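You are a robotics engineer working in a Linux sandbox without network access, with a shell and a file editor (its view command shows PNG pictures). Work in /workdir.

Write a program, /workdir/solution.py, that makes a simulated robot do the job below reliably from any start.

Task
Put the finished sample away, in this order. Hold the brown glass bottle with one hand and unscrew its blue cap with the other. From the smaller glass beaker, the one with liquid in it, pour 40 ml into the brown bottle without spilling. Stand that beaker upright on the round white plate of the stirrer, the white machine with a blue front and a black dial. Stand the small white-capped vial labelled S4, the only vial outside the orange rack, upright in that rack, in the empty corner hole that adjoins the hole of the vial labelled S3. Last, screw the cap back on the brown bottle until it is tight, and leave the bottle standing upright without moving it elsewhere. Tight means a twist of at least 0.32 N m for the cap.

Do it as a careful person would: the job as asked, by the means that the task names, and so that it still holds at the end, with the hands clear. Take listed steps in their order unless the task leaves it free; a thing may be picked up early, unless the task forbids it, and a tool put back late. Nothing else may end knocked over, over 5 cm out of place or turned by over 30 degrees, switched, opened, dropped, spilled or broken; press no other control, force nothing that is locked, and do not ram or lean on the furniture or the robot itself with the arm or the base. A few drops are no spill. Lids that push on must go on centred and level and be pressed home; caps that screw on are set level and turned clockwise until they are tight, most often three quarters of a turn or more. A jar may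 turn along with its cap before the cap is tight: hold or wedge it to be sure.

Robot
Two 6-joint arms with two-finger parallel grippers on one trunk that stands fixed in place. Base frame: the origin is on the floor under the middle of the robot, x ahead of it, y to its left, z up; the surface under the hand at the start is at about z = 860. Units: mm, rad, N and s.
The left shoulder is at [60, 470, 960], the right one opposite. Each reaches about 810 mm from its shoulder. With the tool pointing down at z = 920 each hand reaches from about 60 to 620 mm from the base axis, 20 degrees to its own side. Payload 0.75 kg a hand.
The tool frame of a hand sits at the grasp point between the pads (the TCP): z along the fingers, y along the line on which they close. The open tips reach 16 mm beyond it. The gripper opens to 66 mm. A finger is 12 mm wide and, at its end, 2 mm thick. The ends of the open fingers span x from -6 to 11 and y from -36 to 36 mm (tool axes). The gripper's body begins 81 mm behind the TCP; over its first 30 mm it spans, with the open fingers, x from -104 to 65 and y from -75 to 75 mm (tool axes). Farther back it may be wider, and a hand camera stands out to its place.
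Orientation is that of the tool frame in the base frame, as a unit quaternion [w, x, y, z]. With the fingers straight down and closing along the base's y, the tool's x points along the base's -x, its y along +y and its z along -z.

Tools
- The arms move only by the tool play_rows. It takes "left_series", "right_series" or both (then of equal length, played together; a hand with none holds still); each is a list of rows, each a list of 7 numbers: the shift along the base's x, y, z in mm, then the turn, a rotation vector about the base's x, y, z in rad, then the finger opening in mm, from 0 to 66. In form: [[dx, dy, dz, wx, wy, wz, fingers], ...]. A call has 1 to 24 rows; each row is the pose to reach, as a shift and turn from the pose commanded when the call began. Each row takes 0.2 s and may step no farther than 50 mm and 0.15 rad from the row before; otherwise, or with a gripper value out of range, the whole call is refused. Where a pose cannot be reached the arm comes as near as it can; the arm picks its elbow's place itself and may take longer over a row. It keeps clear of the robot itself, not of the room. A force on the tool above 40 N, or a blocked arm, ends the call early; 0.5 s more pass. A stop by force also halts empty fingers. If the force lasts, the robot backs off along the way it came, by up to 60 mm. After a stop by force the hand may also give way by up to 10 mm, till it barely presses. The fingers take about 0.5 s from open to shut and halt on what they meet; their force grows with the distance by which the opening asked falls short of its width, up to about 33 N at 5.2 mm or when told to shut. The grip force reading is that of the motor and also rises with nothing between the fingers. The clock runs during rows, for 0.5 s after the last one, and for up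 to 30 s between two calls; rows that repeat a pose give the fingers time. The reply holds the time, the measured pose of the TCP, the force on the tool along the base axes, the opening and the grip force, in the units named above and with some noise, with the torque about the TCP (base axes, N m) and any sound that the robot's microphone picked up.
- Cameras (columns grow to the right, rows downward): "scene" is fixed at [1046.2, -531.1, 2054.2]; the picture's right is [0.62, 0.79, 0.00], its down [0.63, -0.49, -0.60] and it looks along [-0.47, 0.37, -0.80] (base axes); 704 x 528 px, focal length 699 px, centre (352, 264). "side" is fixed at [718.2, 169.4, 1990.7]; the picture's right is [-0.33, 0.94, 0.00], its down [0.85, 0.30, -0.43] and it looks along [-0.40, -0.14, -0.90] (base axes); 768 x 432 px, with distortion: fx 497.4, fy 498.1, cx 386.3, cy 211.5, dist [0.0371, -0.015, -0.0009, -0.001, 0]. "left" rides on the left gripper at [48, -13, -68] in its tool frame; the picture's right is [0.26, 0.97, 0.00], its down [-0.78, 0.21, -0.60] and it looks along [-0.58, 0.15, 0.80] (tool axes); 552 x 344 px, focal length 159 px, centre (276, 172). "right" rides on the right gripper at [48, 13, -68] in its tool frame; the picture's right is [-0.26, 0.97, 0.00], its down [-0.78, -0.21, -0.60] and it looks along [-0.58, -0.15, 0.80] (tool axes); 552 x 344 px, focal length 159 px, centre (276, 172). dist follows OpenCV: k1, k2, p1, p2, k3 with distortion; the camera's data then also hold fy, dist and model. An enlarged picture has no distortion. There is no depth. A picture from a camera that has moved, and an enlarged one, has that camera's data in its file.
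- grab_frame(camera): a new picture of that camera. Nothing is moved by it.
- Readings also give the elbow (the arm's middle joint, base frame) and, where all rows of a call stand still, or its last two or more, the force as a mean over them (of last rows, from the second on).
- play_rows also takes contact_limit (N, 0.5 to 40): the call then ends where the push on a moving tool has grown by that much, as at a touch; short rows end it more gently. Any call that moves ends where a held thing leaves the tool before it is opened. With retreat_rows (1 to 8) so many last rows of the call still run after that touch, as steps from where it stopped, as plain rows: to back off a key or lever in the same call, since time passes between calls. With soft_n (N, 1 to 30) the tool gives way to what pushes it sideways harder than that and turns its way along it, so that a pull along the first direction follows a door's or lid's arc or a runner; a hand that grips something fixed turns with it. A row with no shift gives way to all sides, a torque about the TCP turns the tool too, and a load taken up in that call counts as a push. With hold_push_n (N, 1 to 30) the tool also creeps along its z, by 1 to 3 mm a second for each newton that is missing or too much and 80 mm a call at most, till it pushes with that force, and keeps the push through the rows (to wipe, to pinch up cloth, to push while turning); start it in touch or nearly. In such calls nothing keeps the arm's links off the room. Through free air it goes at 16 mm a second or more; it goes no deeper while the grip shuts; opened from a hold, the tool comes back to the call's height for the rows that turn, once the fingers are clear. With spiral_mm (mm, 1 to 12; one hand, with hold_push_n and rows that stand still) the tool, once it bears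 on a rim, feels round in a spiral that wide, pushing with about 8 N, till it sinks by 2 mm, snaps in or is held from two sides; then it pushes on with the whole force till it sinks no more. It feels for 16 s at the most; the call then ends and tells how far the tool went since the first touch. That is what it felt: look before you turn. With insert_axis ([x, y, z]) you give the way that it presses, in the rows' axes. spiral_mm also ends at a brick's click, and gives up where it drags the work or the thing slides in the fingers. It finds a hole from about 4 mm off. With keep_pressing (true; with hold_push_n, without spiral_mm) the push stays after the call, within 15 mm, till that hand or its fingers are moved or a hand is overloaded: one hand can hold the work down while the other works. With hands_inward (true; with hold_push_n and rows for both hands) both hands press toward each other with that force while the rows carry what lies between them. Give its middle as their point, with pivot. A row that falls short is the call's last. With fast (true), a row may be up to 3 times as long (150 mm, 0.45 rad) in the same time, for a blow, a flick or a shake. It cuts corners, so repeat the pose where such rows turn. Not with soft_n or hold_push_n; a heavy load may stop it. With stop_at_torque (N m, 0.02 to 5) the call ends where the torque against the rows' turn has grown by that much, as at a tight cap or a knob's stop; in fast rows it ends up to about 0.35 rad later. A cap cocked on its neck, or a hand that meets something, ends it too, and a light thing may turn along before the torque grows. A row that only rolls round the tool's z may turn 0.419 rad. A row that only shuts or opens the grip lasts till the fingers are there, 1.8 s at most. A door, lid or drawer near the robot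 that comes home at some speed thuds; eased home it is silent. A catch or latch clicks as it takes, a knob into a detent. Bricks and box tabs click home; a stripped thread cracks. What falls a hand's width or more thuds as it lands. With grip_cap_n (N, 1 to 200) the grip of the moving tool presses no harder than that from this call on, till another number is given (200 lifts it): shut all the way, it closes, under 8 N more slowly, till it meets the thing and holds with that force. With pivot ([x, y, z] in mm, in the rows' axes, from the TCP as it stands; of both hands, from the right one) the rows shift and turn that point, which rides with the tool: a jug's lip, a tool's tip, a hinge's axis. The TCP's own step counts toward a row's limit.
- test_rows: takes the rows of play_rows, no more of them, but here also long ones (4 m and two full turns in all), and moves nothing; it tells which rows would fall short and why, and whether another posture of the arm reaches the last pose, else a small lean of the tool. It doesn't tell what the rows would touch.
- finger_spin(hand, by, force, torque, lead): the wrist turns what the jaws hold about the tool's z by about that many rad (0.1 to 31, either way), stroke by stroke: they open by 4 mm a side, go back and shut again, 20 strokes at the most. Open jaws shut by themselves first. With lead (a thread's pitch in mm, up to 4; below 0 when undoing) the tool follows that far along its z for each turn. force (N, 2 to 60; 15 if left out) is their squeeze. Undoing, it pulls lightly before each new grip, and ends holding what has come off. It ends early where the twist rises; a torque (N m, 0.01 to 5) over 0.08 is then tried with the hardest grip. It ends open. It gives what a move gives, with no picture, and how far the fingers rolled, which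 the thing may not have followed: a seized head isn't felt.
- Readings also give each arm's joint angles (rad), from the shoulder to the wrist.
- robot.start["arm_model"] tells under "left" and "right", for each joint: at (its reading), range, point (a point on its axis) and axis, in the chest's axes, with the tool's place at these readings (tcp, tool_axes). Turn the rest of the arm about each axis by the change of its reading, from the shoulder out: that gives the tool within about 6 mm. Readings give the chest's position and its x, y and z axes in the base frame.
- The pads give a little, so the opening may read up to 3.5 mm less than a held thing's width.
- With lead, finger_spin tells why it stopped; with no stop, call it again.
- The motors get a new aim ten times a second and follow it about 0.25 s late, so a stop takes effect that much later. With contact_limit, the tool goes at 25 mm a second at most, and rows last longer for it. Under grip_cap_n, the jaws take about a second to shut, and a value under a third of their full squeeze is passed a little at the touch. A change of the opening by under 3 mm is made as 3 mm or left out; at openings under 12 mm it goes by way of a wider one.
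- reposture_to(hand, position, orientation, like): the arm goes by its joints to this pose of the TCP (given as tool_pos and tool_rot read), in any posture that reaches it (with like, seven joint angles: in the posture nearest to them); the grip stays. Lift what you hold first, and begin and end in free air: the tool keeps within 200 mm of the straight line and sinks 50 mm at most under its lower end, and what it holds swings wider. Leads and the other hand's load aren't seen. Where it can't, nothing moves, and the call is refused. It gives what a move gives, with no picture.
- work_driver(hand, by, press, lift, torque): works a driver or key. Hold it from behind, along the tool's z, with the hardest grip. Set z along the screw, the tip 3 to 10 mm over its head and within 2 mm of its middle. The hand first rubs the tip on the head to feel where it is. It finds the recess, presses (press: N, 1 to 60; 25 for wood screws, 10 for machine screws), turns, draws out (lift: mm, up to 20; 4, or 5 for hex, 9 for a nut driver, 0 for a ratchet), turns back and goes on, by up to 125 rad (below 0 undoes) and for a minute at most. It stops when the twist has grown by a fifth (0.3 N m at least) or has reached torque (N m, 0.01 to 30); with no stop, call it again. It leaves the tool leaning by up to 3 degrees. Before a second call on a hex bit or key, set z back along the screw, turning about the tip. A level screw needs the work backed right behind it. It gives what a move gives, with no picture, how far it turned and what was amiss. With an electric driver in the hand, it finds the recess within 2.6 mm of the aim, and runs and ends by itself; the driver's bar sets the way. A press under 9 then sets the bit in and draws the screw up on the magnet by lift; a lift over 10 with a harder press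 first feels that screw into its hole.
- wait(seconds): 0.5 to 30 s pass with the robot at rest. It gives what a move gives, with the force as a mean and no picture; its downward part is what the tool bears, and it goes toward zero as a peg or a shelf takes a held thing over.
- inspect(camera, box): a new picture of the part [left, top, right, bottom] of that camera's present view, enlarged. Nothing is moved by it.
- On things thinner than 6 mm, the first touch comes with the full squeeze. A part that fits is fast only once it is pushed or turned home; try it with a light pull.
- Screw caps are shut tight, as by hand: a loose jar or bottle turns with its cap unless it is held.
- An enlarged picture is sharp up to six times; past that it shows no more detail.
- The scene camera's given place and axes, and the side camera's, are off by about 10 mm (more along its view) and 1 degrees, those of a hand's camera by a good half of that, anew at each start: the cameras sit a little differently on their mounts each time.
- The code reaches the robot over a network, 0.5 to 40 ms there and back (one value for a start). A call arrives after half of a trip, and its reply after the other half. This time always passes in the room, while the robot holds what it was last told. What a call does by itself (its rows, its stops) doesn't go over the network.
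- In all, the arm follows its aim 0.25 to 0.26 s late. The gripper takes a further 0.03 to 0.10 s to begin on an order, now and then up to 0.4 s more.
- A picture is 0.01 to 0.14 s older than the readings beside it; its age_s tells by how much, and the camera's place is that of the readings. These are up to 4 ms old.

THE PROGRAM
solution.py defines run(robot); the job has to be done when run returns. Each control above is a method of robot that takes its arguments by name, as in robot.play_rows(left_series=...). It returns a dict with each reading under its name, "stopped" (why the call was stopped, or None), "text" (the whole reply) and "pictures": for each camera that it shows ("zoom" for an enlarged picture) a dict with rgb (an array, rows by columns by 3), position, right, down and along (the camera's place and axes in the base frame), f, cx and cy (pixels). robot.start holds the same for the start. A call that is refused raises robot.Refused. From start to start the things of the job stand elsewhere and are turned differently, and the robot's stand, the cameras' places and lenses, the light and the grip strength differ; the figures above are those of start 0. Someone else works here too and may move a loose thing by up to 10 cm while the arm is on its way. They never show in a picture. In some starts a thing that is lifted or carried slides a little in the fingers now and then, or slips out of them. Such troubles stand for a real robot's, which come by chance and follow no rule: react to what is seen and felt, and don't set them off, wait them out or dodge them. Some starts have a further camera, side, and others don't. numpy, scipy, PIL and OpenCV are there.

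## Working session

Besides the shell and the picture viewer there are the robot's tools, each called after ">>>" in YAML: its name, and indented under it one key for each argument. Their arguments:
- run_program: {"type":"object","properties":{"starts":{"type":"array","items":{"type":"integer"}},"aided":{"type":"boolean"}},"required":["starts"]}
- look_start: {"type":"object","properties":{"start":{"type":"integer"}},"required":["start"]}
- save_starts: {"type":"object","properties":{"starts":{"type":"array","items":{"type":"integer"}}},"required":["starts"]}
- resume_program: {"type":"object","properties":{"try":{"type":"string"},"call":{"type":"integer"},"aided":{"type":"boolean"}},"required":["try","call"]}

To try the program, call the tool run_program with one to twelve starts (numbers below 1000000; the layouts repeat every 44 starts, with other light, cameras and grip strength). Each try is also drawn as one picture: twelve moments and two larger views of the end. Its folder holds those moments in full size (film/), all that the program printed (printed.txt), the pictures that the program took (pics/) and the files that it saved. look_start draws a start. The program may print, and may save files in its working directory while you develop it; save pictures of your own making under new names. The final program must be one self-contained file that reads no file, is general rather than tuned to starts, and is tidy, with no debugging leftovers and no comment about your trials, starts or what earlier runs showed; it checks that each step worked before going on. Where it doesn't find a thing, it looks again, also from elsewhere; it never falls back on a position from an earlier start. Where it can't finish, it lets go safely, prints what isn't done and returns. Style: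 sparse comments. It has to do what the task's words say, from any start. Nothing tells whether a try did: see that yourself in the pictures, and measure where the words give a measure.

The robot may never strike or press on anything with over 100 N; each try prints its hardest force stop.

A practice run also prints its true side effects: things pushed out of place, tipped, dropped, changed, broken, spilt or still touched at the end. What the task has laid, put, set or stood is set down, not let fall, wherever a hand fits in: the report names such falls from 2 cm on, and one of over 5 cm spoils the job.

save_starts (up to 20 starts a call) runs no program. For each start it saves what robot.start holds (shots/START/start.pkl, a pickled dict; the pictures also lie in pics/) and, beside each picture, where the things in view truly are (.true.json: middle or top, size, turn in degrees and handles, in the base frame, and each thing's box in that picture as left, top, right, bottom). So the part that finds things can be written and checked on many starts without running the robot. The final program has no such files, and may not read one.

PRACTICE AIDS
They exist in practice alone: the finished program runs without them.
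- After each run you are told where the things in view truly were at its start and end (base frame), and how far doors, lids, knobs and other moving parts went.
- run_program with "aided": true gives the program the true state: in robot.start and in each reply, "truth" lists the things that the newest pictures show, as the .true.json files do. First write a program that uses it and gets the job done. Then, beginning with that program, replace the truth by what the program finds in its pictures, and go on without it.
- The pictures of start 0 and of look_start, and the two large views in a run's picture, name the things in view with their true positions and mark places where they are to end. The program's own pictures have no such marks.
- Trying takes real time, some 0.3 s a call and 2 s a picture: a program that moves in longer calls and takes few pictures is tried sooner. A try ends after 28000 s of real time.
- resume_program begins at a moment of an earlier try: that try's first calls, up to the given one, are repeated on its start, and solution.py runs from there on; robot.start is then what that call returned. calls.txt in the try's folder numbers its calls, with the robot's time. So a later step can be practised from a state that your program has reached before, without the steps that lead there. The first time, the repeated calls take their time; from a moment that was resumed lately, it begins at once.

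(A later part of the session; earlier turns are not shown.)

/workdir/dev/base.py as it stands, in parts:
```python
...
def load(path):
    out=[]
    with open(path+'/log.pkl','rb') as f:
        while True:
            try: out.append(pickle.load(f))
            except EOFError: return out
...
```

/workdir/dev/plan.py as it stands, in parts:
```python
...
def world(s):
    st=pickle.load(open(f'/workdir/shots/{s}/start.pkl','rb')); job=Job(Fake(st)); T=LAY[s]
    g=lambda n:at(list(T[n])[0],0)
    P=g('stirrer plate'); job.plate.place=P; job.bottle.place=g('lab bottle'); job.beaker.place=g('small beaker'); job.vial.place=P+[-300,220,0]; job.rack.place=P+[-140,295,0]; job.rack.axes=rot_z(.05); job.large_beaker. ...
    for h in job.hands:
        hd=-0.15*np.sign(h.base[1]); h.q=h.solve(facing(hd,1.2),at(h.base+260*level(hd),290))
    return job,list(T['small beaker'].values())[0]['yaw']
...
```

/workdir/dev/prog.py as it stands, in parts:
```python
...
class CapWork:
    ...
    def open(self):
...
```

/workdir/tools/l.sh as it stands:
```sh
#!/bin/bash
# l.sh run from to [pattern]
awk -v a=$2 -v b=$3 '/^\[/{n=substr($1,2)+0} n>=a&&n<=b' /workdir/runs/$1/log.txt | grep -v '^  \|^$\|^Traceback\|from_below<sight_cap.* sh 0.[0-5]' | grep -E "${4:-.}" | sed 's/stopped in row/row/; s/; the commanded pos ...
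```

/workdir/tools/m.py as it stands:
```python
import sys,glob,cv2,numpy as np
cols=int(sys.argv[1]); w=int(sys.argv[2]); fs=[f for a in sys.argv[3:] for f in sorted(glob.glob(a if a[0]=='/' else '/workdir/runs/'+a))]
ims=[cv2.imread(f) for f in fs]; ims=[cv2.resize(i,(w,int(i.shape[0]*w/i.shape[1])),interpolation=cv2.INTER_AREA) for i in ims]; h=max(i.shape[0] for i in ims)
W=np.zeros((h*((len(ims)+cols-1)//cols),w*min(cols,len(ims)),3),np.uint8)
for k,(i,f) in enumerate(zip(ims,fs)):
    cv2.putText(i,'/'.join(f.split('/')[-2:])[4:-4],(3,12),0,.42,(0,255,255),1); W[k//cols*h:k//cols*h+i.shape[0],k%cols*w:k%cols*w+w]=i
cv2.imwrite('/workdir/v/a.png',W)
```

```bash
cd /workdir; cat src/d_things.py; cat src/c_fit.py
```

```text
class Thing:
    """Something that stands on the bench: its outline as (radius, height) steps, its looks and its place."""

    name, outline, circles, edges = '', [], [], []
    spread = (10, 10, 2, 1e-5, 1e-5, 1e-5)
    likely, certain = 0.45, 0.4
    sway = 1e-5

    def __init__(self, place=None):
        self.place, self.axes = place, np.eye(3)

    def middle(self):
        return self.place + self.outline[-1][1] / 2 * UP

    def size(self):
        return float(np.hypot(self.outline[0][0], self.outline[-1][1] / 2)) + 10

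    def gap(self, points):
        """Distance from the nearest of these points."""
        d = points - self.place
        out = np.hypot(d[:, 0], d[:, 1])
        return min(float(np.hypot(np.maximum(out - r, 0), np.maximum(d[:, 2] - h, 0)).min()) for r, h in self.outline)

    def search(self, plane, views, taken=()):
        """Look for it all over a plane."""
        for place, score in plane.search(views, self.circles, 8):
            if score > self.likely and all(other.gap(place[None]) > 0 for other in taken):
                self.place = place
                return True
        return False

    def confirm(self, view, height=0.0):
        """Measure its place in a close picture, if it stands where it was thought to."""
        place, axes, share = fit([view], self.edges, at(self.place, height), self.axes, self.spread, (8, 4, 2, 1.3))
        if share[0] < self.certain or abs(place[2] - BENCH - height) > 7:
            return False
        self.place, self.axes = place, axes
        return True

    def follow(self, view, axes, foot):
        """Its axes and foot between the fingers, from a view in the tool's frame and what they last were."""
        seen, turned, share = fit([view], self.edges, foot, axes, (4, 0.7, 4, 1e-5, self.sway, 1e-5), (8, 4, 2, 1.3))
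        return (turned, seen) if share[0] > 0.8 * self.certain else (axes, foot)


def cap_edge(foot, keep=None):
    return Edge([ring(23.7, foot), ring(23.7, foot + 25), ring(23.1, foot + 26)], blueness, 15, hull=True, keep=keep)


def neck_edge(radius):
    return Edge([ring(radius, 113), ring(radius, 136)], darkness, 12, hull=True, keep=lambda p: p[:, 2] > 117)


def brought_to(height, view, middle, radius):
    """The middle of a level ring that is known to lie at this height, from where its near side was seen."""
    near = radius * level(bearing(view.p - middle))
    ray = middle + near - view.p
    return view.p + ray * (BENCH + height - view.p[2]) / ray[2] - near


class Cap(Thing):
    name, outline = 'blue cap', [(23.5, 26)]
    circles, edges = [(23, 26, blueness, 25)], [cap_edge(0)]
    sway = 0.1
    SEATED, LOOSE = 116.0, 120.0

    @staticmethod
    def from_below(view, foot):
        """Foot and tilt of a cap that is about at this foot, seen from under its rim."""
        near = level(bearing(view.p - foot))
        edges = [cap_edge(0, lambda p: p[:, 2] > 2), Edge([ring(23.5, 0, 90)], darkness, 8, keep=lambda p: p @ near > 12)]
        fits = [fit([view], edges, foot + up * UP, spread=(3, 3, 5, 0.03, 0.03, 1e-5), reaches=(6, 3, 1.5, 1.0)) for up in (-6, 0, 6)]
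        foot, axes, share = max(fits, key=lambda found: found[2][0])
        if share[0] < 0.4:
            raise Failed('the cap does not show over the bottle')
        return foot, np.arccos(min(axes[2, 2], 1))


class Bottle(Thing):
    name = 'brown bottle'
    MOUTH = 136.0
    BODY = [Edge([ring(35, 3), ring(35, 88), ring(17.5, 113)], darkness, 15, hull=True, keep=lambda p: p[:, 2] < 110)]
    NECK = [neck_edge(17.5)]
    likely = 0.8

    def __init__(self):
        super().__init__()
        self.wear_cap(True)

    def wear_cap(self, capped):
        self.capped = capped
        self.outline = [(35, 92), (28, 106), (23.5, 146) if capped else (18.5, self.MOUTH)]
        self.edges = self.BODY + ([cap_edge(Cap.SEATED)] if capped else self.NECK)
        self.circles = [(35, 88, darkness, 30), (23, 142, blueness, 25) if capped else (35, 2, darkness, 30)]

    @classmethod
    def from_below(cls, view, place):
        """The middle of the mouth, seen from close under it. So near, the neck shows its full width."""
        ahead = level(bearing(place - view.p))
        fits = [fit([view], [neck_edge(18.4)], place + s * ahead, spread=(4, 4, 3, 1e-5, 1e-5, 1e-5), reaches=(6, 3, 1.5, 1.0))
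                for s in (-7, 0, 7)]
        place, _, share = max(fits, key=lambda found: found[2][0])
        if share[0] < 0.4:
            raise Failed("the bottle's neck does not show")
        return brought_to(cls.MOUTH, view, place + cls.MOUTH * UP, 18.5)

    def confirm(self, view, height=0.0):
        """Also notes, by the colour of its top, whether it wears the cap."""
        capped, top = self.capped, view.project(self.place + ring(8, 130, 12))
        if view.inside(top).all():
            self.wear_cap(np.median(view.sample(view.signal(blueness), top[None])) > 25)
        found = super().confirm(view, height)
        if not found:
            self.wear_cap(capped)
        return found


class Beaker(Thing):
    name, outline = 'small beaker', [(28, 71)]
    RIM, BORE, HEIGHT, FLOOR = 26.2, 24.5, 70.0, 1.5
    ML_PER_MM = np.pi * BORE ** 2 / 1000
    circles = [(26, 70, darkness, 6, True)]
    edges = [Edge([ring(RIM, HEIGHT)], darkness, 6, width=1.3),
             Edge([ring(24.6, 0.3), ring(25.7, 2), ring(25.7, 66)], darkness, 4, width=0.8, hull=True, keep=lambda p: p[:, 2] < 60)]
    likely, certain = 0.38, 0.35

    def follow(self, view, axes, foot):
        """Clear glass has faint edges, so every way of sliding is tried: turn, drop, depth, side shift, side lean."""
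        def seat(x):
            swing = turn(np.radians([x[4], x[0], 0]))
            up = swing @ axes[:, 2]
            return swing @ axes, swing @ foot - np.outer(x[1], up) + np.outer(x[2], np.cross([0, 1, 0], up)) + [0, x[3], 0]

        def misfit(x):
            aligned = np.mean([edge.alignment(view, *seat(x)) for edge in self.edges], axis=0)
            return 4e-5 * x[0] ** 2 + 0.0012 * x[2] ** 2 + 0.004 * (x[3] ** 2 + x[4] ** 2) - aligned

        def refined(x):
            return minimize(lambda y: misfit(y)[0], x, method='Nelder-Mead',
                            options=dict(initial_simplex=np.vstack([x, x + np.eye(5)]), xatol=0.1, fatol=1e-3))

        drops, depths = np.mgrid[-9:42, -9:10].reshape(2, -1)
        turns = np.arange(-46, 19, 2)
        misfits = np.array([misfit([a, drops, depths, 0, 0]) for a in turns])
        i, j = np.unravel_index(misfits.argmin(), misfits.shape)
        best = refined(np.array([turns[i], drops[j], depths[j], 0, 0], float))
        unmoved = min(misfit([0, *np.mgrid[-2.5:3:0.5, -3:3.5:0.5].reshape(2, -1), y, 0]).min() for y in (-1, -0.5, 0, 0.5, 1))
        if best.fun > min(-0.25, unmoved - 0.065):
            return axes, foot
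        turned, feet = seat(best.x)
        return turned, feet[0]

    def content(self, view):
        """Millilitres by the liquid's surface, or None if it does not show."""
        levels = np.arange(3, 62, 0.25)
        uv = view.project(self.place + ring(self.BORE, 0, 90) + levels[:, None, None] * UP)
        out = (np.roll(uv, -1, 1) - np.roll(uv, 1, 1))[..., ::-1] * [1, -1]
        out *= np.sign(((uv - uv.mean(1, keepdims=True)) * out).sum((1, 2), keepdims=True))
        out *= 0.8 * view.f / view.depth(self.middle()) / np.linalg.norm(out, axis=2, keepdims=True)
        wet = cv2.GaussianBlur(view.signal(wetness), (0, 0), 1.0)
        score = np.tanh((view.sample(wet, uv - out) - view.sample(wet, uv + out)) / 15).mean(1)
        best = score.argmax()
        if score[best] < 0.3:
            return None
        weight = np.maximum(score - 0.6 * score[best], 0) * (np.abs(levels - levels[best]) < 3)
        return float(weight @ levels / weight.sum() - self.FLOOR) * self.ML_PER_MM

    def spout(self, view):
        """Bearing of the spout in a picture from above."""
        bearings, span = np.radians(np.arange(0, 360, 5.0)), np.radians(np.linspace(-12, 12, 9))
        dark = cv2.GaussianBlur(view.signal(darkness), (0, 0), 0.3 * view.f / view.depth(self.place + self.HEIGHT * UP))
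        a = bearings[:, None] + span

        def shade(r):
            return view.sample(dark, view.project(self.place + np.dstack([r * np.cos(a), r * np.sin(a), 0 * a + self.HEIGHT])))

        def line(r):
            return np.tanh((shade(r) - (shade(r - 2.2) + shade(r + 2.2)) / 2) / 25).mean(1)

        return bearings[np.argmax(line(self.RIM + 3 - 7.8 * np.abs(span)) - line(self.RIM))]

    @classmethod
    def tilt_for(cls, content):
        """The tilt at which this much stays in the beaker."""
        x = (np.arange(200) / 100 - 0.995) * cls.BORE
        tilts = np.radians(np.arange(88, 5, -0.25))[:, None]
        depth = np.maximum(cls.HEIGHT - cls.FLOOR - (cls.BORE - x) * np.tan(tilts) + 1.3 / np.cos(tilts), 0)
        return float(np.interp(content, depth @ np.sqrt(cls.BORE ** 2 - x ** 2) * cls.BORE / 50000, tilts[:, 0]))


class LargeBeaker(Thing):
    """It only has to be kept clear of."""

    name, outline = 'large beaker', [(42, 96)]
    circles = [(34.8, 94, darkness, 6, True)]
    likely = 0.42


class Vial(Thing):
    name, outline = 'vial S4', [(15, 60)]
    circles = [(14.7, 60, brightness, 8)]
    edges = [Edge([ring(14.7, 60)], brightness, 5, either=True)]
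    likely, certain = 0.65, 0.6


class Plate(Thing):
    TOP = 70.0
    name, outline = "stirrer's plate", [(100, TOP)]
    circles = [(67, TOP, brightness, 6)]
    edges = [Edge([ring(67.2, TOP - 6.5), ring(67.2, TOP)], brightness, 3, hull=True, either=True)]


class Rack(Thing):
    """Its x points to the back, away from the robot."""

    name, outline = 'orange rack', [(83, 65)]
    HOLES = [(x, y) for x in (-21, 21) for y in (-42, 0, 42)]
    TOP, FLOOR = 26.0, 4.0
    edges = [Edge([rectangle((0, 0), (94, 136), TOP, 30)], orangeness, 20)] + [
        Edge([rectangle(hole, (32, 32), 26, 6)], darkness, 6) for hole in HOLES]
    spread = (10, 10, 2, 1e-5, 1e-5, 0.1)
    likely, certain = 0.3, 0.25

    def hole(self, xy):
        return self.place + self.axes @ [*xy, self.FLOOR]

    def gap(self, points):
        d = np.abs((points - self.place) @ self.axes) - [47, 68, self.TOP]
        vials = [Vial(self.hole(hole)).gap(points) for hole in self.HOLES]
        return min(float(np.linalg.norm(np.maximum(d, 0), axis=1).min()), *vials)

    def search(self, plane, views, taken=()):
        """Look for an orange rectangle of its size."""
        votes, count = 0, 0
        for view in views:
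            flat, valid = plane.lay(view, orangeness, 22)
            if valid.any():
                orange = (flat > np.median(flat[valid]) + 70) & valid
                votes += cv2.morphologyEx(orange.astype(np.uint8), cv2.MORPH_CLOSE, np.ones((31, 31))) * valid
                count += valid.astype(int)
        share = (votes / np.maximum(count, 3)).astype(np.float32)
        s = np.arange(-66, 67) * plane.step
        found = []
        for heading in np.radians(np.arange(-88, 90, 4)):
            x, y = np.abs(np.dstack(np.meshgrid(s, s, indexing='ij')) @ rot_z(heading)[:2, :2]).transpose(2, 0, 1)
            inside = (x < 47) & (y < 68)
            around = (x < 62) & (y < 83) & ~inside
            score = cv2.filter2D(share, -1, (inside / inside.sum() - around / around.sum()).astype(np.float32))
            found.append((*plane.peaks(score, 1)[0], heading))
        place, score, heading = max(found, key=lambda entry: entry[1])
        if score > self.likely:
            self.place, self.axes = place, rot_z(heading)
        return score > self.likely


def label_scores(view, foot):
    """How well the label of a vial reads as S1, S2 and S3."""
    a, z = np.meshgrid(bearing(view.p - foot) + np.arange(-20, 20, 0.25) / 14, np.arange(49, 25, -0.25))
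    flat = view.sample(view.signal(darkness), view.project(foot + np.dstack([14 * np.cos(a), 14 * np.sin(a), z])))

    def ink(image):
        return cv2.GaussianBlur(image, (0, 0), 1.5) - cv2.GaussianBlur(image, (0, 0), 6)

    scores = []
    for digit in '123':
        best = -1
        for scale in (0.9, 1.0, 1.1):
            text = np.zeros((120, 160), np.uint8)
            cv2.putText(text, 'S', (12, 100), cv2.FONT_HERSHEY_SIMPLEX, 3.7, 255, 9)
            cv2.putText(text, digit, (86, 100), cv2.FONT_HERSHEY_SIMPLEX, 2.6, 255, 9)
            text = cv2.resize(text, None, fx=scale / 2, fy=0.5, interpolation=cv2.INTER_AREA).astype(np.float32)
            best = max(best, cv2.matchTemplate(ink(flat), ink(text), cv2.TM_CCOEFF_NORMED).max())
        scores.append(float(best))
    return scores


def tones(rgb, floor=15):
    """Colours on a scale on which a step of 1 is about one percent."""
    return 100 * np.log(rgb.astype(np.float32) + floor)


def brightness(rgb):
    return tones(rgb).mean(2)


def darkness(rgb):
    return -brightness(rgb)


def blueness(rgb):
    return 1.5 * tones(rgb, 80) @ np.float32([-1, 0, 1])


def orangeness(rgb):
    return tones(rgb) @ np.float32([1.3, 0, -1])


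def wetness(rgb):
    return tones(rgb) @ np.float32([-2.3, 0.9, 0.9])


def streaks(rgb):
    """The direction of the slope of brightness, as a vector at twice its angle."""
    grey = cv2.GaussianBlur(brightness(rgb), (0, 0), 0.6)
    x, y = cv2.Sobel(grey, -1, 1, 0) / 8, cv2.Sobel(grey, -1, 0, 1) / 8
    a, b, power = (cv2.GaussianBlur(image, (0, 0), 1.0) for image in (x * x - y * y, 2 * x * y, x * x + y * y))
    return np.dstack([a, b]) / (power + 4)[..., None]


def ring(radius, z, n=72):
    a = np.arange(n) * 2 * np.pi / n
    return np.c_[radius * np.cos(a), radius * np.sin(a), np.full(n, float(z))]


def rectangle(middle, size, z, n=12):
    s, o = (np.arange(n) + 1) / (n + 1) - 0.5, np.full(n, 0.5)
    return np.c_[middle[0] + size[0] * np.r_[s, o, -s, -o], middle[1] + size[1] * np.r_[-o, s, o, -s], np.full(4 * n, float(z))]


class Edge:
    """A contour of a thing: a step down in a signal from inside to outside, or a line of some width."""

    def __init__(self, points, signal, contrast, width=0.0, hull=False, either=False, keep=None):
        self.cloud, self.signal, self.contrast = np.vstack(points), signal, contrast
        self.width, self.hull, self.either, self.keep = width, hull, either, keep

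    def points(self, project):
        if not self.hull:
            return self.cloud
        uv = project(self.cloud)
        hull = cv2.convexHull(uv.astype(np.float32), returnPoints=False).ravel()
        hull = np.r_[hull, hull[0]]
        way = np.r_[0, np.cumsum(np.linalg.norm(np.diff(uv[hull], axis=0), axis=1))]
        stops = np.linspace(0, way[-1], 90, endpoint=False)
        return np.column_stack([np.interp(stops, way, self.cloud[hull, k]) for k in range(3)])

    def strength(self, inner, on, outer):
        if not self.width:
            return np.abs(inner - outer) if self.either else inner - outer
        ridge = on - 0.7 * np.maximum(inner, outer) - 0.3 * np.minimum(inner, outer)
        return np.maximum(ridge, 0.7 * np.minimum(inner, outer) + 0.3 * np.maximum(inner, outer) - on) if self.either else ridge

    def seek(self, view, place, reach):
        """Where the contour lies in a view, up to reach mm off: points, pixels, normals per mm, count of points in view."""
        points = self.points(lambda cloud: view.project(place(cloud)))
        uv = view.project(place(points))
        scale = view.f / max(view.depth(place(points)).mean(), 20)
        soft = max(1.0, 0.35 * scale * self.width if self.width else 0.1 * scale * reach)
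        along = np.roll(uv, -1, 0) - np.roll(uv, 1, 0)
        out = along[:, ::-1] * [1, -1] / np.maximum(np.linalg.norm(along, axis=1, keepdims=True), 1e-6)
        out *= np.sign(((uv - uv.mean(0)) * out).sum())
        n = int(2 * (reach * scale + 6 * soft))
        steps = np.arange(-n, n + 1) / 2
        spots = uv[:, None] + steps[:, None] * out[:, None]
        values = sum(view.sample(view.signal(self.signal), spots + k * along[:, None] / 8) for k in (-1, 0, 1)) / 3
        values = cv2.GaussianBlur(values, (2 * int(6 * soft) + 1, 1), 2 * soft, borderType=cv2.BORDER_REPLICATE)
        gap = int(round((5 if self.width else 3) * soft))
        score = self.strength(np.roll(values, gap, 1), values, np.roll(values, -gap, 1))
        peak = (score >= np.roll(score, 1, 1)) & (score >= np.roll(score, -1, 1)) & (np.abs(steps) <= reach * scale + 0.5)
        merit = np.tanh(score / (4 * self.contrast)) * (1 - 0.5 * (steps / (reach * scale + 1)) ** 2)
        k = np.where(peak, merit, -2).argmax(1)
        a, b, c = (score[np.arange(len(k)), k + d] for d in (-1, 0, 1))
        shown = view.inside(uv, 3) & (True if self.keep is None else self.keep(points))
        good = shown & peak.any(1) & (b > self.contrast)
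        offset = steps[k] + 0.25 * (a - c) / np.minimum(a + c - 2 * b, -1e-6)
        return points[good], (uv + offset[:, None] * out)[good], out[good] / scale, shown.sum()

    def alignment(self, view, axes, feet):
        """For each foot, how well the contour runs along the picture's lines. One seen edge-on counts less."""
        points = self.points(lambda cloud: view.project(feet.mean(0) + cloud @ axes.T))
        uv = view.project(feet[:, None] + points @ axes.T)
        x, y = (np.roll(uv, -1, 1) - np.roll(uv, 1, 1)).transpose(2, 0, 1)
        a, b = view.sample(view.signal(streaks), uv).transpose(2, 0, 1)
        length = np.hypot(x, y) + 1e-6
        along = (a * (y * y - x * x) - 2 * b * x * y) / length ** 2 * view.inside(uv, 1)
        width = np.abs((uv[..., 0] * y - uv[..., 1] * x).sum(1)) / length.sum(1)
        return along[:, slice(None) if self.keep is None else self.keep(points)].mean(1) * np.minimum(1, 0.6 + width / 20)


STANDING = (10, 10, 1, 1e-5, 1e-5, 1e-5)


def tamed(misses):
    return 0.5 * np.sign(misses) * np.sqrt(np.log1p(misses ** 2))


def fit(views, edges, p, R=np.eye(3), spread=STANDING, reaches=(6, 3, 1.5)):
    """Fit a thing's pose to its edges; gives its place, its axes and the share of the edges found in each view."""
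    p0, spread, x = np.array(p, float), np.array(spread, float), np.zeros(6)

    def placed(y, points):
        return p0 + y[:3] + points @ (turn(y[3:]) @ R).T

    def misses(y):
        return [((views[i].project(placed(y, points)) - uv) * out).sum(1) for i, points, uv, out, _ in found]

    for reach in reaches:
        found = [(i, *edge.seek(view, lambda points: placed(x, points), reach)) for i, view in enumerate(views) for edge in edges]
        x = least_squares(lambda y: np.r_[tamed(np.concatenate(misses(y)) * 4 / reach), y / spread], x,
                          x_scale=spread, max_nfev=25).x
    share = np.zeros((2, len(views)))
    for m, (i, *_, n) in zip(misses(x), found):
        share[:, i] += (np.abs(m) < 0.5 * reaches[-1]).sum(), n
    return p0 + x[:3], turn(x[3:]) @ R, share[0] / np.maximum(share[1], 30)


class Plane:
    """A level grid on which pictures are laid to search them for things of known height."""

    def __init__(self, low, high, step=1.5):
        self.step = step
        self.xy = np.dstack(np.meshgrid(np.arange(low[0], high[0], step), np.arange(low[1], high[1], step), indexing='ij'))

    def lay(self, view, signal, height):
        """A view's signal on the grid at this height, and where it is in view and sharp."""
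        points = np.dstack([self.xy, np.full(self.xy.shape[:2], BENCH + height)])
        uv = view.project(points)
        blur = ((points - view.p) ** 2).sum(2) / max(view.p[2] - BENCH - height, 1) / view.f
        return view.sample(view.signal(signal), uv), view.inside(uv, 1) & (view.depth(points) > 10) & (blur < 6)

    def circles(self, view, radius, height, signal, contrast, line=False):
        """For each place, the share of a circle round it that shows in the view."""
        flat, valid = self.lay(view, signal, height)
        flat = cv2.GaussianBlur(flat, (0, 0), 0.7)
        edge = Edge([ring(radius, height)], signal, contrast, width=line)

        def moved(image, d):
            shift = np.float32([[1, 0, -d[1] / self.step], [0, 1, -d[0] / self.step]])
            return cv2.warpAffine(image, shift, image.shape[::-1], borderMode=cv2.BORDER_REPLICATE)

        total = np.zeros_like(flat)
        for out in ring(1, 0, 20):
            across = np.cross(UP, out)
            smooth = (moved(flat, 2 * across) + moved(flat, -2 * across)) / 2
            gap = out * (3 if line else 2)
            strength = edge.strength(moved(smooth, -gap), smooth, moved(smooth, gap))
            total += moved(np.clip(strength / contrast, -0.5, 1) * valid, radius * out) / 20
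        return total

    def peaks(self, score, count=3, gap=30):
        """The best places and their scores."""
        score, found = score.copy(), []
        for _ in range(count):
            best = np.unravel_index(score.argmax(), score.shape)
            found.append((at(self.xy[best], 0), float(score[best])))
            score[np.linalg.norm(self.xy - self.xy[best], axis=2) < gap] = -1
        return found

    def search(self, views, circles, count=3):
        """The places at which most views show these circles."""
        shares = np.sort([sum(self.circles(view, *circle) for circle in circles) for view in views], axis=0)
        return self.peaks(shares[-max(2, len(views) // 4):].mean(0), count)
```

```bash
cd /workdir; cat dev/harness.py; ls runs/050_start28 | grep -v '^f[0-9]' ; ls runs/050_start28/film
```

```text
import pickle, os, time, sys
np.set_printoptions(precision=1,suppress=True,linewidth=200)
class Log:
    def __init__(s,robot):
        s.r=robot; s.start=robot.start; s.Refused=robot.Refused; s.n=0; s.last=robot.start; s.truth={}
        s.add('start',{},robot.start)
    def add(s,n,kw,o):
        o2=dict(o); o2['pictures']={c:{k:v for k,v in p.items() if k!='rgb'} for c,p in o.get('pictures',{}).items()}
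        for t in o.get('truth',[])[::-1]: s.truth[t['name']]=t
        s.vial=s.truth.get('sample vial')
        with open('log.pkl','ab') as f: pickle.dump(dict(call=n,kw=kw,out=o2,n=s.n),f)
    def __getattr__(s,n):
        if n.startswith('__'): raise AttributeError(n)
        def f(**kw):
            o=getattr(s.r,n)(**kw); s.n+=1; s.add(n,kw,o)
            if 'left_tool_pos' in o: s.last=o
            return o
        return f
class _P(pickle.Pickler):
    def persistent_id(s,o):
        if isinstance(o,Log): return 'robot'
        if isinstance(o,Edge):
            for k,e in enumerate(Bottle.BODY+Bottle.NECK):
                if o is e: return 'edg:%d'%k
        if isinstance(o,(type,type(save))) and o.__name__ in globals() and globals()[o.__name__] is o and o.__module__==__name__: return 'cls:'+o.__name__
class _U(pickle.Unpickler):
    def persistent_load(s,i): return s.robot if i=='robot' else (Bottle.BODY+Bottle.NECK)[int(i[4:])] if i[:3]=='edg' else globals()[i[4:]]
def save(r,name,obj):
    with open(name+'.st','wb') as f: _P(f).dump((r.n,obj))
def restore(r,path):
    with open('/workdir/runs/'+path+'.st' if path[0]!='/' else path,'rb') as f:
        u=_U(f); u.robot=r; n,obj=u.load()
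    if r is not None: r.n=n
    return obj
def keep(name,view):
    with open(name+'.vw','wb') as f: _P(f).dump((0,view))
def shot(name,view): cv2.imwrite(name+'.png',view.rgb[...,::-1]); keep(name,view)
def tr(r,*names):
    r.grab_frame(camera='scene')
    return ' '.join('%s %s y%d t%d'%(n[:6],[int(x) for x in r.truth[n]['centre']],r.truth[n]['yaw'],r.truth[n]['tilt']) for n in names)
def ft(a): return np.r_[a.reply[a.side+'_ft_force']],'T%+.2f'%a.reply[a.side+'_ft_torque'][2]
def extra(o): return [l for l in o['text'].split('\n') if not l.startswith(('left_','right_','chest','t:')) and 'joints allow' not in l]
calls.txt
film
film.png
log.pkl
log.txt
pics
printed.txt
s1.st
s2.st
solution.py
00_0s.png
01_21s.png
02_50s.png
03_73s.png
04_100s.png
05_155s.png
06_186s.png
07_235s.png
08_277s.png
09_325s.png
10_404s.png
11_462s.png
```

```bash
cd /workdir; python3 tools/m.py 3 560 '050_start28/f168_15_Beaker.jpg' '050_start28/f170_16_Beaker.jpg' '050_start28/f174_20_Beaker.jpg' '050_start28/f179_r_Beaker.jpg' '050_start28/f181_r_Beaker.jpg' '050_start28/f183_22_Bottle.jpg'
```

```text
(no output)
```

View /workdir/v/a.png

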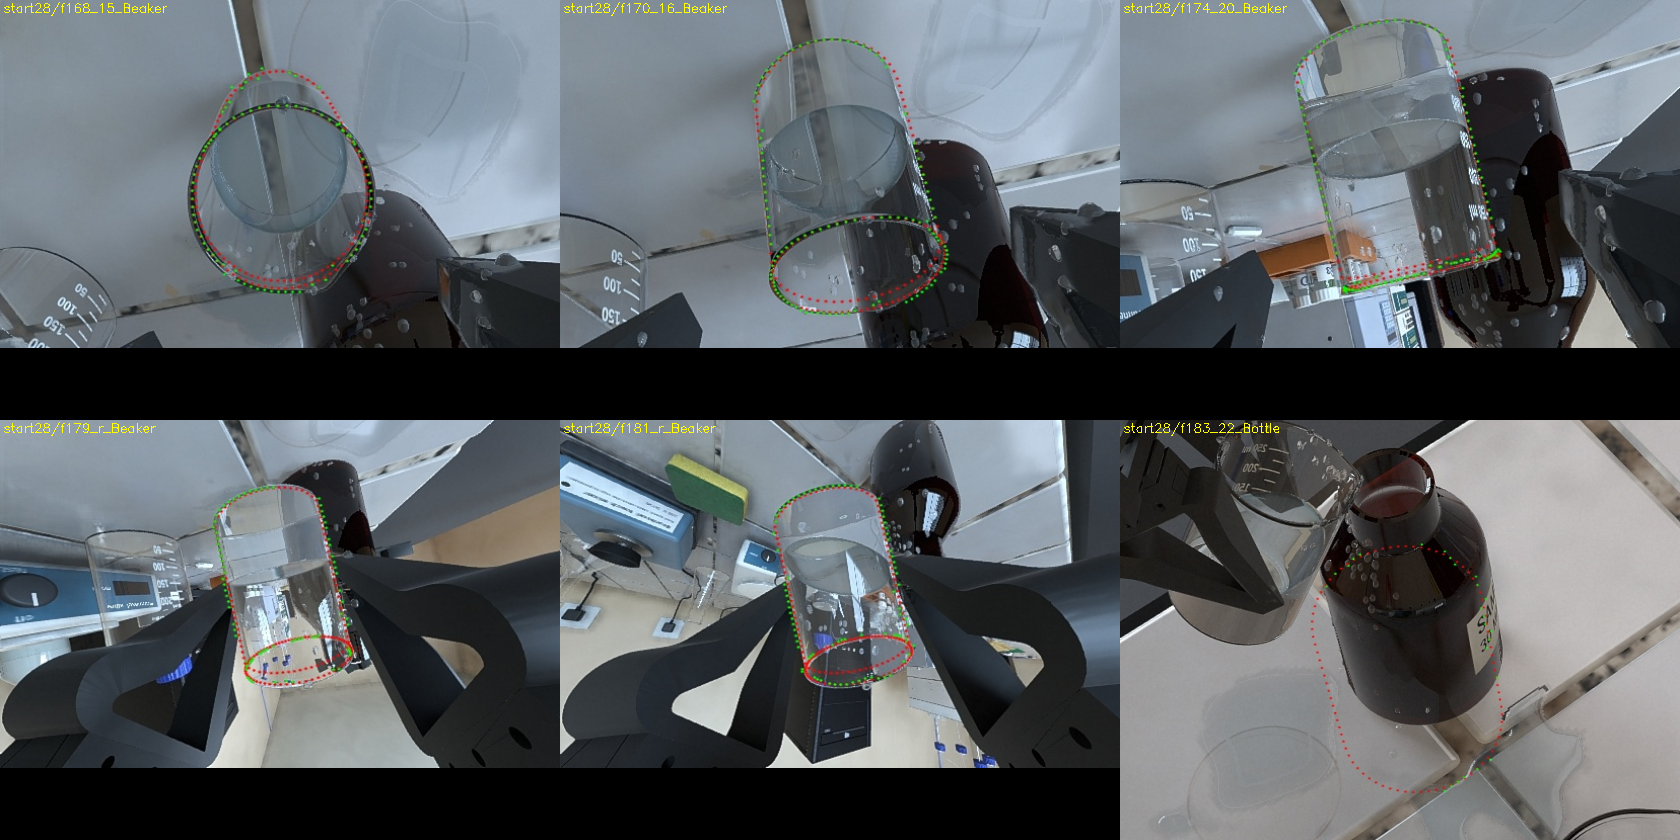

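```bash
cd /workdir; cat > dev/tl.py <<'E'
import pickle,sys
run,names=sys.argv[1],sys.argv[2:]
f=open('/workdir/runs/%s/log.pkl'%run,'rb'); last={}
while True:
    try: e=pickle.load(f)
    except EOFError: break
    for t in e['out'].get('truth',[]):
        if t['name'] in names:
            s=(tuple(int(round(x)) for x in t['centre']),t.get('yaw'),t.get('tilt'))
            o=last.get(t['name'])
            if o is None or max(abs(a-b) for a,b in zip(s[0],o[0]))>1 or abs(s[1]-o[1])>1:
                print(e['n'],t['name'],*s); last[t['name']]=s
E
python3 dev/tl.py 050_start28 'lab bottle' 'small beaker'; for r in runs/045_* runs/050_*; do echo $r; python3 dev/tl.py $(basename $r) 'lab bottle' | tr '\n' ';' | sed 's/lab bottle//g'; echo; done
```

```text
0 lab bottle (319, -211, 928) 177.0 0
0 small beaker (350, -299, 896) -90.0 0
99 lab bottle (320, -209, 928) 177.0 0
115 lab bottle (320, -210, 928) 179.0 0
118 lab bottle (319, -205, 928) 174.0 0
142 small beaker (347, -295, 896) -90.0 0
143 small beaker (347, -295, 936) -90.0 1
145 small beaker (351, -262, 896) -72.0 0
178 small beaker (350, -261, 934) -72.0 0
180 lab bottle (299, -189, 928) 148.0 0
180 small beaker (308, -248, 1026) -115.0 28
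186 small beaker (308, -247, 1060) -115.0 27
187 small beaker (308, -248, 1122) -115.0 27
188 small beaker (289, -544, 939) -129.0 3
189 small beaker (289, -547, 940) -130.0 3
191 small beaker (290, -546, 903) -130.0 0
192 small beaker (290, -548, 901) -130.0 1
193 small beaker (291, -547, 898) -130.0 2
194 small beaker (291, -549, 896) -130.0 1
196 small beaker (293, -547, 896) -131.0 1
runs/045_start10
0  (316, -110, 928) 26.0 0;118  (317, -108, 928) 28.0 0;130  (303, -159, 928) 27.0 0;147  (304, -156, 929) 27.0 2;153  (303, -159, 928) 27.0 0;481  (302, -158, 928) 29.0 0;500  (300, -156, 928) 30.0 0;507  (299, -156, 928) 28.0 1;514  (299, -156, 928) 30.0 0;
runs/045_start15
0  (361, -63, 928) -158.0 0;121  (357, -58, 928) -171.0 0;359  (357, -56, 928) -171.0 0;362  (360, -55, 929) -170.0 2;364  (358, -56, 928) -171.0 0;387  (359, -56, 928) -169.0 0;
runs/045_start163
0  (471, -73, 928) -95.0 0;401  (471, -71, 928) -94.0 0;459  (471, -69, 928) -94.0 1;467  (471, -69, 928) -92.0 0;
runs/045_start17
0  (346, -135, 928) 34.0 0;73  (347, -133, 928) 34.0 0;114  (346, -133, 928) 32.0 0;401  (345, -131, 928) 32.0 0;
runs/045_start21
0  (439, -117, 928) 89.0 0;127  (435, -117, 928) 80.0 0;371  (433, -116, 928) 80.0 0;382  (432, -118, 929) 80.0 1;395  (430, -119, 928) 79.0 0;406  (428, -118, 928) 78.0 0;
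runs/045_start23
0  (311, -98, 928) 161.0 0;104  (311, -96, 928) 162.0 0;113  (311, -98, 928) 163.0 0;410  (311, -96, 928) 162.0 0;463  (309, -95, 928) 162.0 0;
runs/045_start4
0  (412, -63, 928) 157.0 0;90  (409, -64, 928) 156.0 0;111  (407, -64, 928) 156.0 0;137  (403, -60, 928) 142.0 0;390  (402, -60, 928) 140.0 0;455  (400, -59, 928) 139.0 0;472  (400, -57, 928) 139.0 1;
runs/045_start8
0  (344, -157, 928) -132.0 0;76  (343, -157, 928) -134.0 0;126  (343, -158, 928) -136.0 0;128  (342, -157, 928) -140.0 0;414  (342, -155, 928) -140.0 0;424  (344, -154, 929) -139.0 1;
runs/050_start24
0  (365, -113, 928) -103.0 0;90  (365, -111, 928) -103.0 0;122  (365, -112, 928) -105.0 0;130  (406, -76, 928) -104.0 0;132  (439, -46, 928) -103.0 0;368  (439, -44, 928) -102.0 0;388  (437, -44, 928) -102.0 0;393  (435, -44, 929) -104.0 2;401  (436, -42, 928) -102.0 1;
runs/050_start27
0  (353, -22, 928) 18.0 0;134  (353, -21, 928) 16.0 0;315  (351, -20, 928) 17.0 0;391  (350, -20, 929) 15.0 1;
runs/050_start28
0  (319, -211, 928) 177.0 0;99  (320, -209, 928) 177.0 0;115  (320, -210, 928) 179.0 0;118  (319, -205, 928) 174.0 0;180  (299, -189, 928) 148.0 0;
runs/050_start29
0  (429, -120, 928) -176.0 0;117  (429, -122, 928) -172.0 0;120  (425, -119, 928) 178.0 0;130  (368, -166, 928) 179.0 0;347  (368, -165, 928) -180.0 1;390  (366, -164, 928) -180.0 1;392  (366, -165, 928) 180.0 1;406  (366, -165, 928) -179.0 0;418  (365, -163, 928) -179.0 0;
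runs/050_start30
0  (413, -125, 928) 4.0 0;97  (411, -124, 928) 4.0 0;119  (411, -125, 928) 6.0 0;122  (410, -123, 928) 5.0 0;398  (408, -123, 928) 4.0 0;406  (410, -122, 928) 3.0 0;
runs/050_start32
0  (409, -59, 928) 59.0 0;85  (408, -57, 928) 60.0 0;345  (406, -56, 928) 60.0 0;387  (406, -56, 928) 58.0 0;391  (405, -55, 928) 56.0 1;400  (406, -55, 928) 58.0 0;
runs/050_start33
0  (367, -64, 928) -47.0 0;83  (368, -62, 928) -47.0 0;350  (366, -61, 928) -46.0 0;405  (364, -60, 928) -47.0 0;414  (363, -63, 928) -47.0 0;
runs/050_start34
0  (393, -78, 928) -54.0 0;85  (393, -76, 928) -54.0 0;422  (391, -77, 928) -54.0 0;429  (389, -76, 928) -58.0 1;
```

```bash
cd /workdir; W=200 tools/l.sh 045_start4 108 142; sed -n 125,142p runs/045_start4/calls.txt; echo; W=200 tools/l.sh 045_start15 100 126;  echo; W=200 tools/l.sh 045_start21 105 132
```

```text
[110 t254] shut right blue cap 45.90 [405.2 -61.9 139. ]
[112 t260] stroke 2.00 1.80 [-17.7 -13.9 -7.3] T-0.99 tw 0.89 [405.5 -62.2 140.6] hw 58.50 
[115 t268] stroke -1.00 0.87 [15.1 16.3 4.5] T+0.02 tw 0.00 [408.2 -60.9 170.1] hw 58.50 
[118 t273] fit Cap follow<review<review sh 0.84 [3.4 -0.3 -840.4] moved [-0.8 -0.3 -3. ] tilt168.8 
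[118 t273] review Cap put<set_aside NEW turn [-0. 0.5 0. ] foot [-0.8 -0.3 -3. ] err [-0. 2. -0.4] tilt 0.15 1
[126 t288] ease put 14.74 [6.2 4.3 14.1] T+0.09 [385.5 -369.6 -0.3]
[142 t316] fit Bottle confirm<confirm<g sh 0.59 [400.5 -58.1 0.7] moved [-4.7 3.7 0.7] tilt0.0 err [-2.5 1.9 0.7]
[142 t316] Bottle.confirm True False blue -17.40
[142 t316] ===== 2 pour
125 286.7 s play_rows
126 287.6 s play_rows
127 288.3 s play_rows
128 289.6 s play_rows
129 291.3 s play_rows
130 293.0 s play_rows
131 294.8 s play_rows
132 296.4 s play_rows
133 298.4 s play_rows
134 300.2 s play_rows
135 300.9 s play_rows
136 302.0 s play_rows
137 304.3 s play_rows
138 306.0 s play_rows
139 307.7 s play_rows
140 312.0 s play_rows
141 315.5 s play_rows
142 315.6 s inspect

[100 t224] stroke -1.35 0.94 [14.1 17.6 7.7] T+0.03 tw 0.03 [359.3 -65.9 169.7] hw 58.40 
[103 t230] fit Cap follow<review<review sh 0.90 [-0.7 -0.1 -835. ] moved [-0.8 -0.1 2. ] tilt179.0 
[103 t230] review Cap put<set_aside NEW turn [-0. -1.3 -0. ] foot [-0.8 -0.1 2. ] err [-7.5 -3.3 -0. ] tilt 1.53 0
[110 t243] ease put 14.17 [-6.3 -0.1 10. ] T+0.09 [359.4 -400.1 -0.7]
[126 t271] fit Bottle confirm<confirm<g sh 0.65 [355.4 -61.7 0.5] moved [-2.5 5.1 0.5] tilt0.0 err [-1.6 -3.7 0.5]
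[126 t271] Bottle.confirm True False blue -35.44
[126 t271] ===== 2 pour

[106 t233] stroke -1.35 0.77 [-2.6 -2.5 0.3] T+0.02 tw 0.02 [432.6 -117.5 168.2] hw 58.30 
[109 t238] fit Cap follow<review<review sh 0.86 [-0.9 -0.3 -836.8] moved [-0.8 -0.3 0.2] tilt178.1 
[109 t238] review Cap put<set_aside NEW turn [0. -1.6 0. ] foot [-0.8 -0.3 0.2] err [-2.7 -1.3 -0.6] tilt 1.78 0
[116 t251] ease put 13.90 [-6.4 -0.7 16.6] T+0.21 [385.7 -460. -0.9]
```

```bash
cd /workdir; W=220 tools/l.sh 050_start33 120 200; cat dev/plan.py
```

```text
[126 t272] fit Bottle confirm<confirm<g sh 0.66 [362.5 -57.8 0.3] moved [0.7 0. 0.3] tilt0.0 err [-4.5 4.2 0.3]
[126 t272] Bottle.confirm True False blue -23.63
[126 t272] ===== 2 pour
[128 t273] fit Bottle confirm<confirm<g sh 0.62 [362.2 -58. 0.3] moved [-0.3 -0.2 0.3] tilt0.0 err [-4.8 4. 0.3]
[128 t273] Bottle.confirm True False blue -21.62
[131 t276] fit Beaker confirm<inspect<measure sh 0.68 [414.1 -189.3 -1. ] moved [1.6 -0.3 -1. ] tilt0.0 err [-3.9 2.7 -1. ]
[133 t278] fit Beaker confirm<inspect<measure sh 0.80 [412.8 -190.5 1.6] moved [-1.2 -1.2 1.6] tilt0.0 err [-5.2 1.5 1.6]
[134 t278] fit Beaker confirm<measure<g sh 0.56 [412.6 -187.9 -0.1] moved [-0.2 2.7 -0.1] tilt0.0 err [-5.4 4.1 -0.1]
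[134 t278] Beaker.content 54.75
[134 t278] fit Beaker confirm<measure<g sh 0.68 [414.1 -189.3 -1. ] moved [1.5 -1.4 -1. ] tilt0.0 err [-3.9 2.7 -1. ]
[134 t278] Beaker.content 57.53
[134 t278] fit Beaker confirm<measure<g sh 0.80 [412.8 -190.5 1.6] moved [-1.2 -1.2 1.6] tilt0.0 err [-5.2 1.5 1.6]
[134 t278] Beaker.content 54.49
[134 t278] Pouring.measure 54.75
[134 t278] Pouring.plan_pour 0.67 0.25 1.94 spout 2.27
[138 t285] fit Beaker confirm<lift<pour sh 0.63 [414.2 -189.9 0.7] moved [1.4 0.6 0.7] tilt0.0 err [-3.8 2.1 0.7]
[141 t291] shut right small beaker 52.10 [414.3 -190.2 35.8]
[143 t293] review Beaker lift<pour NEW turn [-1.4 -0.3 -0. ] foot [21.4 0.7 16.1] err [-3. 2.5 1.4] tilt 0.66 3
[143 t293] Traceback (most recent call last):
<run_path>.Failed: the small beaker has slid in the fingers
[149 t302] review Beaker put<set_aside same err [-0.7 0.1 1.4] tilt 1.98 2
[158 t315] review Beaker put<set_aside same err [-1.5 1.2 3.2] tilt 1.70 1
[166 t332] ease put 15.34 [6.1 5. 1.4] T-0.03 [416.7 -188.7 1.1]
[177 t354] fit Bottle confirm<confirm<g sh 0.65 [362.3 -57.9 0.5] moved [0.1 0.1 0.5] tilt0.0 err [-4.7 4.1 0.5]
[177 t354] Bottle.confirm True False blue -23.78
[180 t357] fit Beaker confirm<inspect<measure sh 0.74 [415. -188.8 -1.4] moved [-1.8 -0.1 -1.4] tilt0.0 err [-4. 2.2 -1.4]
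[182 t359] fit Beaker confirm<inspect<measure sh 0.77 [413.8 -190.1 1.7] moved [-1.2 -1.3 1.7] tilt0.0 err [-5.2 0.9 1.7]
[183 t359] fit Beaker confirm<measure<g sh 0.56 [413.4 -187.7 0.4] moved [-0.4 2.4 0.4] tilt0.0 err [-5.6 3.3 0.4]
[183 t359] Beaker.content 54.72
[183 t359] fit Beaker confirm<measure<g sh 0.74 [415. -188.8 -1.4] moved [1.6 -1.1 -1.4] tilt0.0 err [-4. 2.2 -1.4]
[183 t359] Beaker.content 56.21
[183 t359] fit Beaker confirm<measure<g sh 0.77 [413.8 -190.1 1.7] moved [-1.2 -1.3 1.7] tilt0.0 err [-5.2 0.9 1.7]
[183 t359] Beaker.content 54.18
[183 t359] Pouring.measure 54.72
[183 t359] Pouring.plan_pour 0.67 0.25 1.94 spout 2.36
[187 t366] fit Beaker confirm<lift<pour sh 0.64 [414.6 -189.7 1.1] moved [0.8 0.4 1.1] tilt0.0 err [-4.4 1.3 1.1]
[191 t374] shut right small beaker 51.10 [413.7 -186.8 39.4]
[193 t376] review Beaker lift<pour same err [-4.8 1.3 1.6] tilt 0.28 0
[195 t381] review Beaker tip<g same err [-3.9 3.4 1.1] tilt 29.20 29
[196 t381] fit Bottle check_bottle<tip<g sh 0.45 [361.8 -57.3 0.1] moved [-0.5 0.6 -0.4] tilt0.0 err [-5.2 4.7 0.1]
[198 t384] review Beaker tip<g same err [-4.8 4.4 0.5] tilt 53.36 53
from dbg import *
LAY=pickle.load(open('layouts.pkl','rb'))
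class Fake:
    def __init__(s,st): s.start=st
def world(s):
    st=pickle.load(open(f'/workdir/shots/{s}/start.pkl','rb')); job=Job(Fake(st)); T=LAY[s]
    g=lambda n:at(list(T[n])[0],0)
    P=g('stirrer plate'); job.plate.place=P; job.bottle.place=g('lab bottle'); job.beaker.place=g('small beaker'); job.vial.place=P+[-300,220,0]; job.rack.place=P+[-140,295,0]; job.rack.axes=rot_z(.05); job.large_beaker.place=P+[-165,10,0]
    for h in job.hands:
        hd=-0.15*np.sign(h.base[1]); h.q=h.solve(facing(hd,1.2),at(h.base+260*level(hd),290))
    return job,list(T['small beaker'].values())[0]['yaw']
if __name__=='__main__':
  for s in map(int,sys.argv[1:]):
    job,yaw=world(s); c=CapWork(job); L,R=job.hands; t=time.time(); o=[s,'d%d'%apart(job.bottle.place,R.base)]
    try:
        H=c.holder=min(job.hands,key=lambda h:c.plan(h)[0]); T=c.turner=H.other; q0=H.q
        v,Rh,*_=c.plan_hold(); H.q=H.solve(Rh,at(job.bottle.place,104)-4*Rh[:,2]); H.width=57
        o+=[H.side+' hold sw%.2f p%.2f rm%d'%(wrap(bearing(Rh[:,2])-bearing(job.bottle.place-H.base)),-np.arcsin(Rh[2,2]),H.room([H.q],[job.bottle]))]
        pitch,ends=_; tw=bearing(job.bottle.place-T.base); o+=['lean%.2f %.1f..%.1f'%(np.pi/2-pitch,ends[0]-tw,ends[1]-tw)]; H.q=q0; tw=bearing(job.bottle.place-R.base)
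        job.bottle.wear_cap(False); p=Pouring(job); p.spout=np.radians(yaw+180); h,side,d=p.plan_pour()
        seat=facing(0,p.PITCH); path=R.trace([(a@seat,f+38*a[:,2]) for a,f in (p.pouring(side,d,t_) for t_ in (.5,.9,1.2,1.47))])
        o+=['pour sw%.2f side%.2f dir%.2f rm%d st%d q3 %.1f q4 %.1f'%(h-bearing(job.beaker.place-R.base),side,d-side-tw,R.room(path,[job.beaker],52),max(map(R.stretch,path)),max(abs(q[3]) for q in path),min(abs(q[4]) for q in path))]
        k=Racking(job); k.hole=(21,-42); L.q=L.solve(facing(0,1.2),at((320,430),290)); R.q=R.solve(facing(0,1.2),at((320,-430),290)); k.plan_read(); ps,hd,k.pitch=k.plan_insert(); v,hv=k.plan_pick(); o+=['vial p%.1f sw%.2f/%.2f'%(k.pitch,hd-bearing(job.rack.hole(k.hole)-L.base),hv-bearing(job.vial.place-L.base))]
    except Failed as e: o+=[e]
    print(*o,'%.0fs'%(time.time()-t),sep=' | ',flush=True)
```

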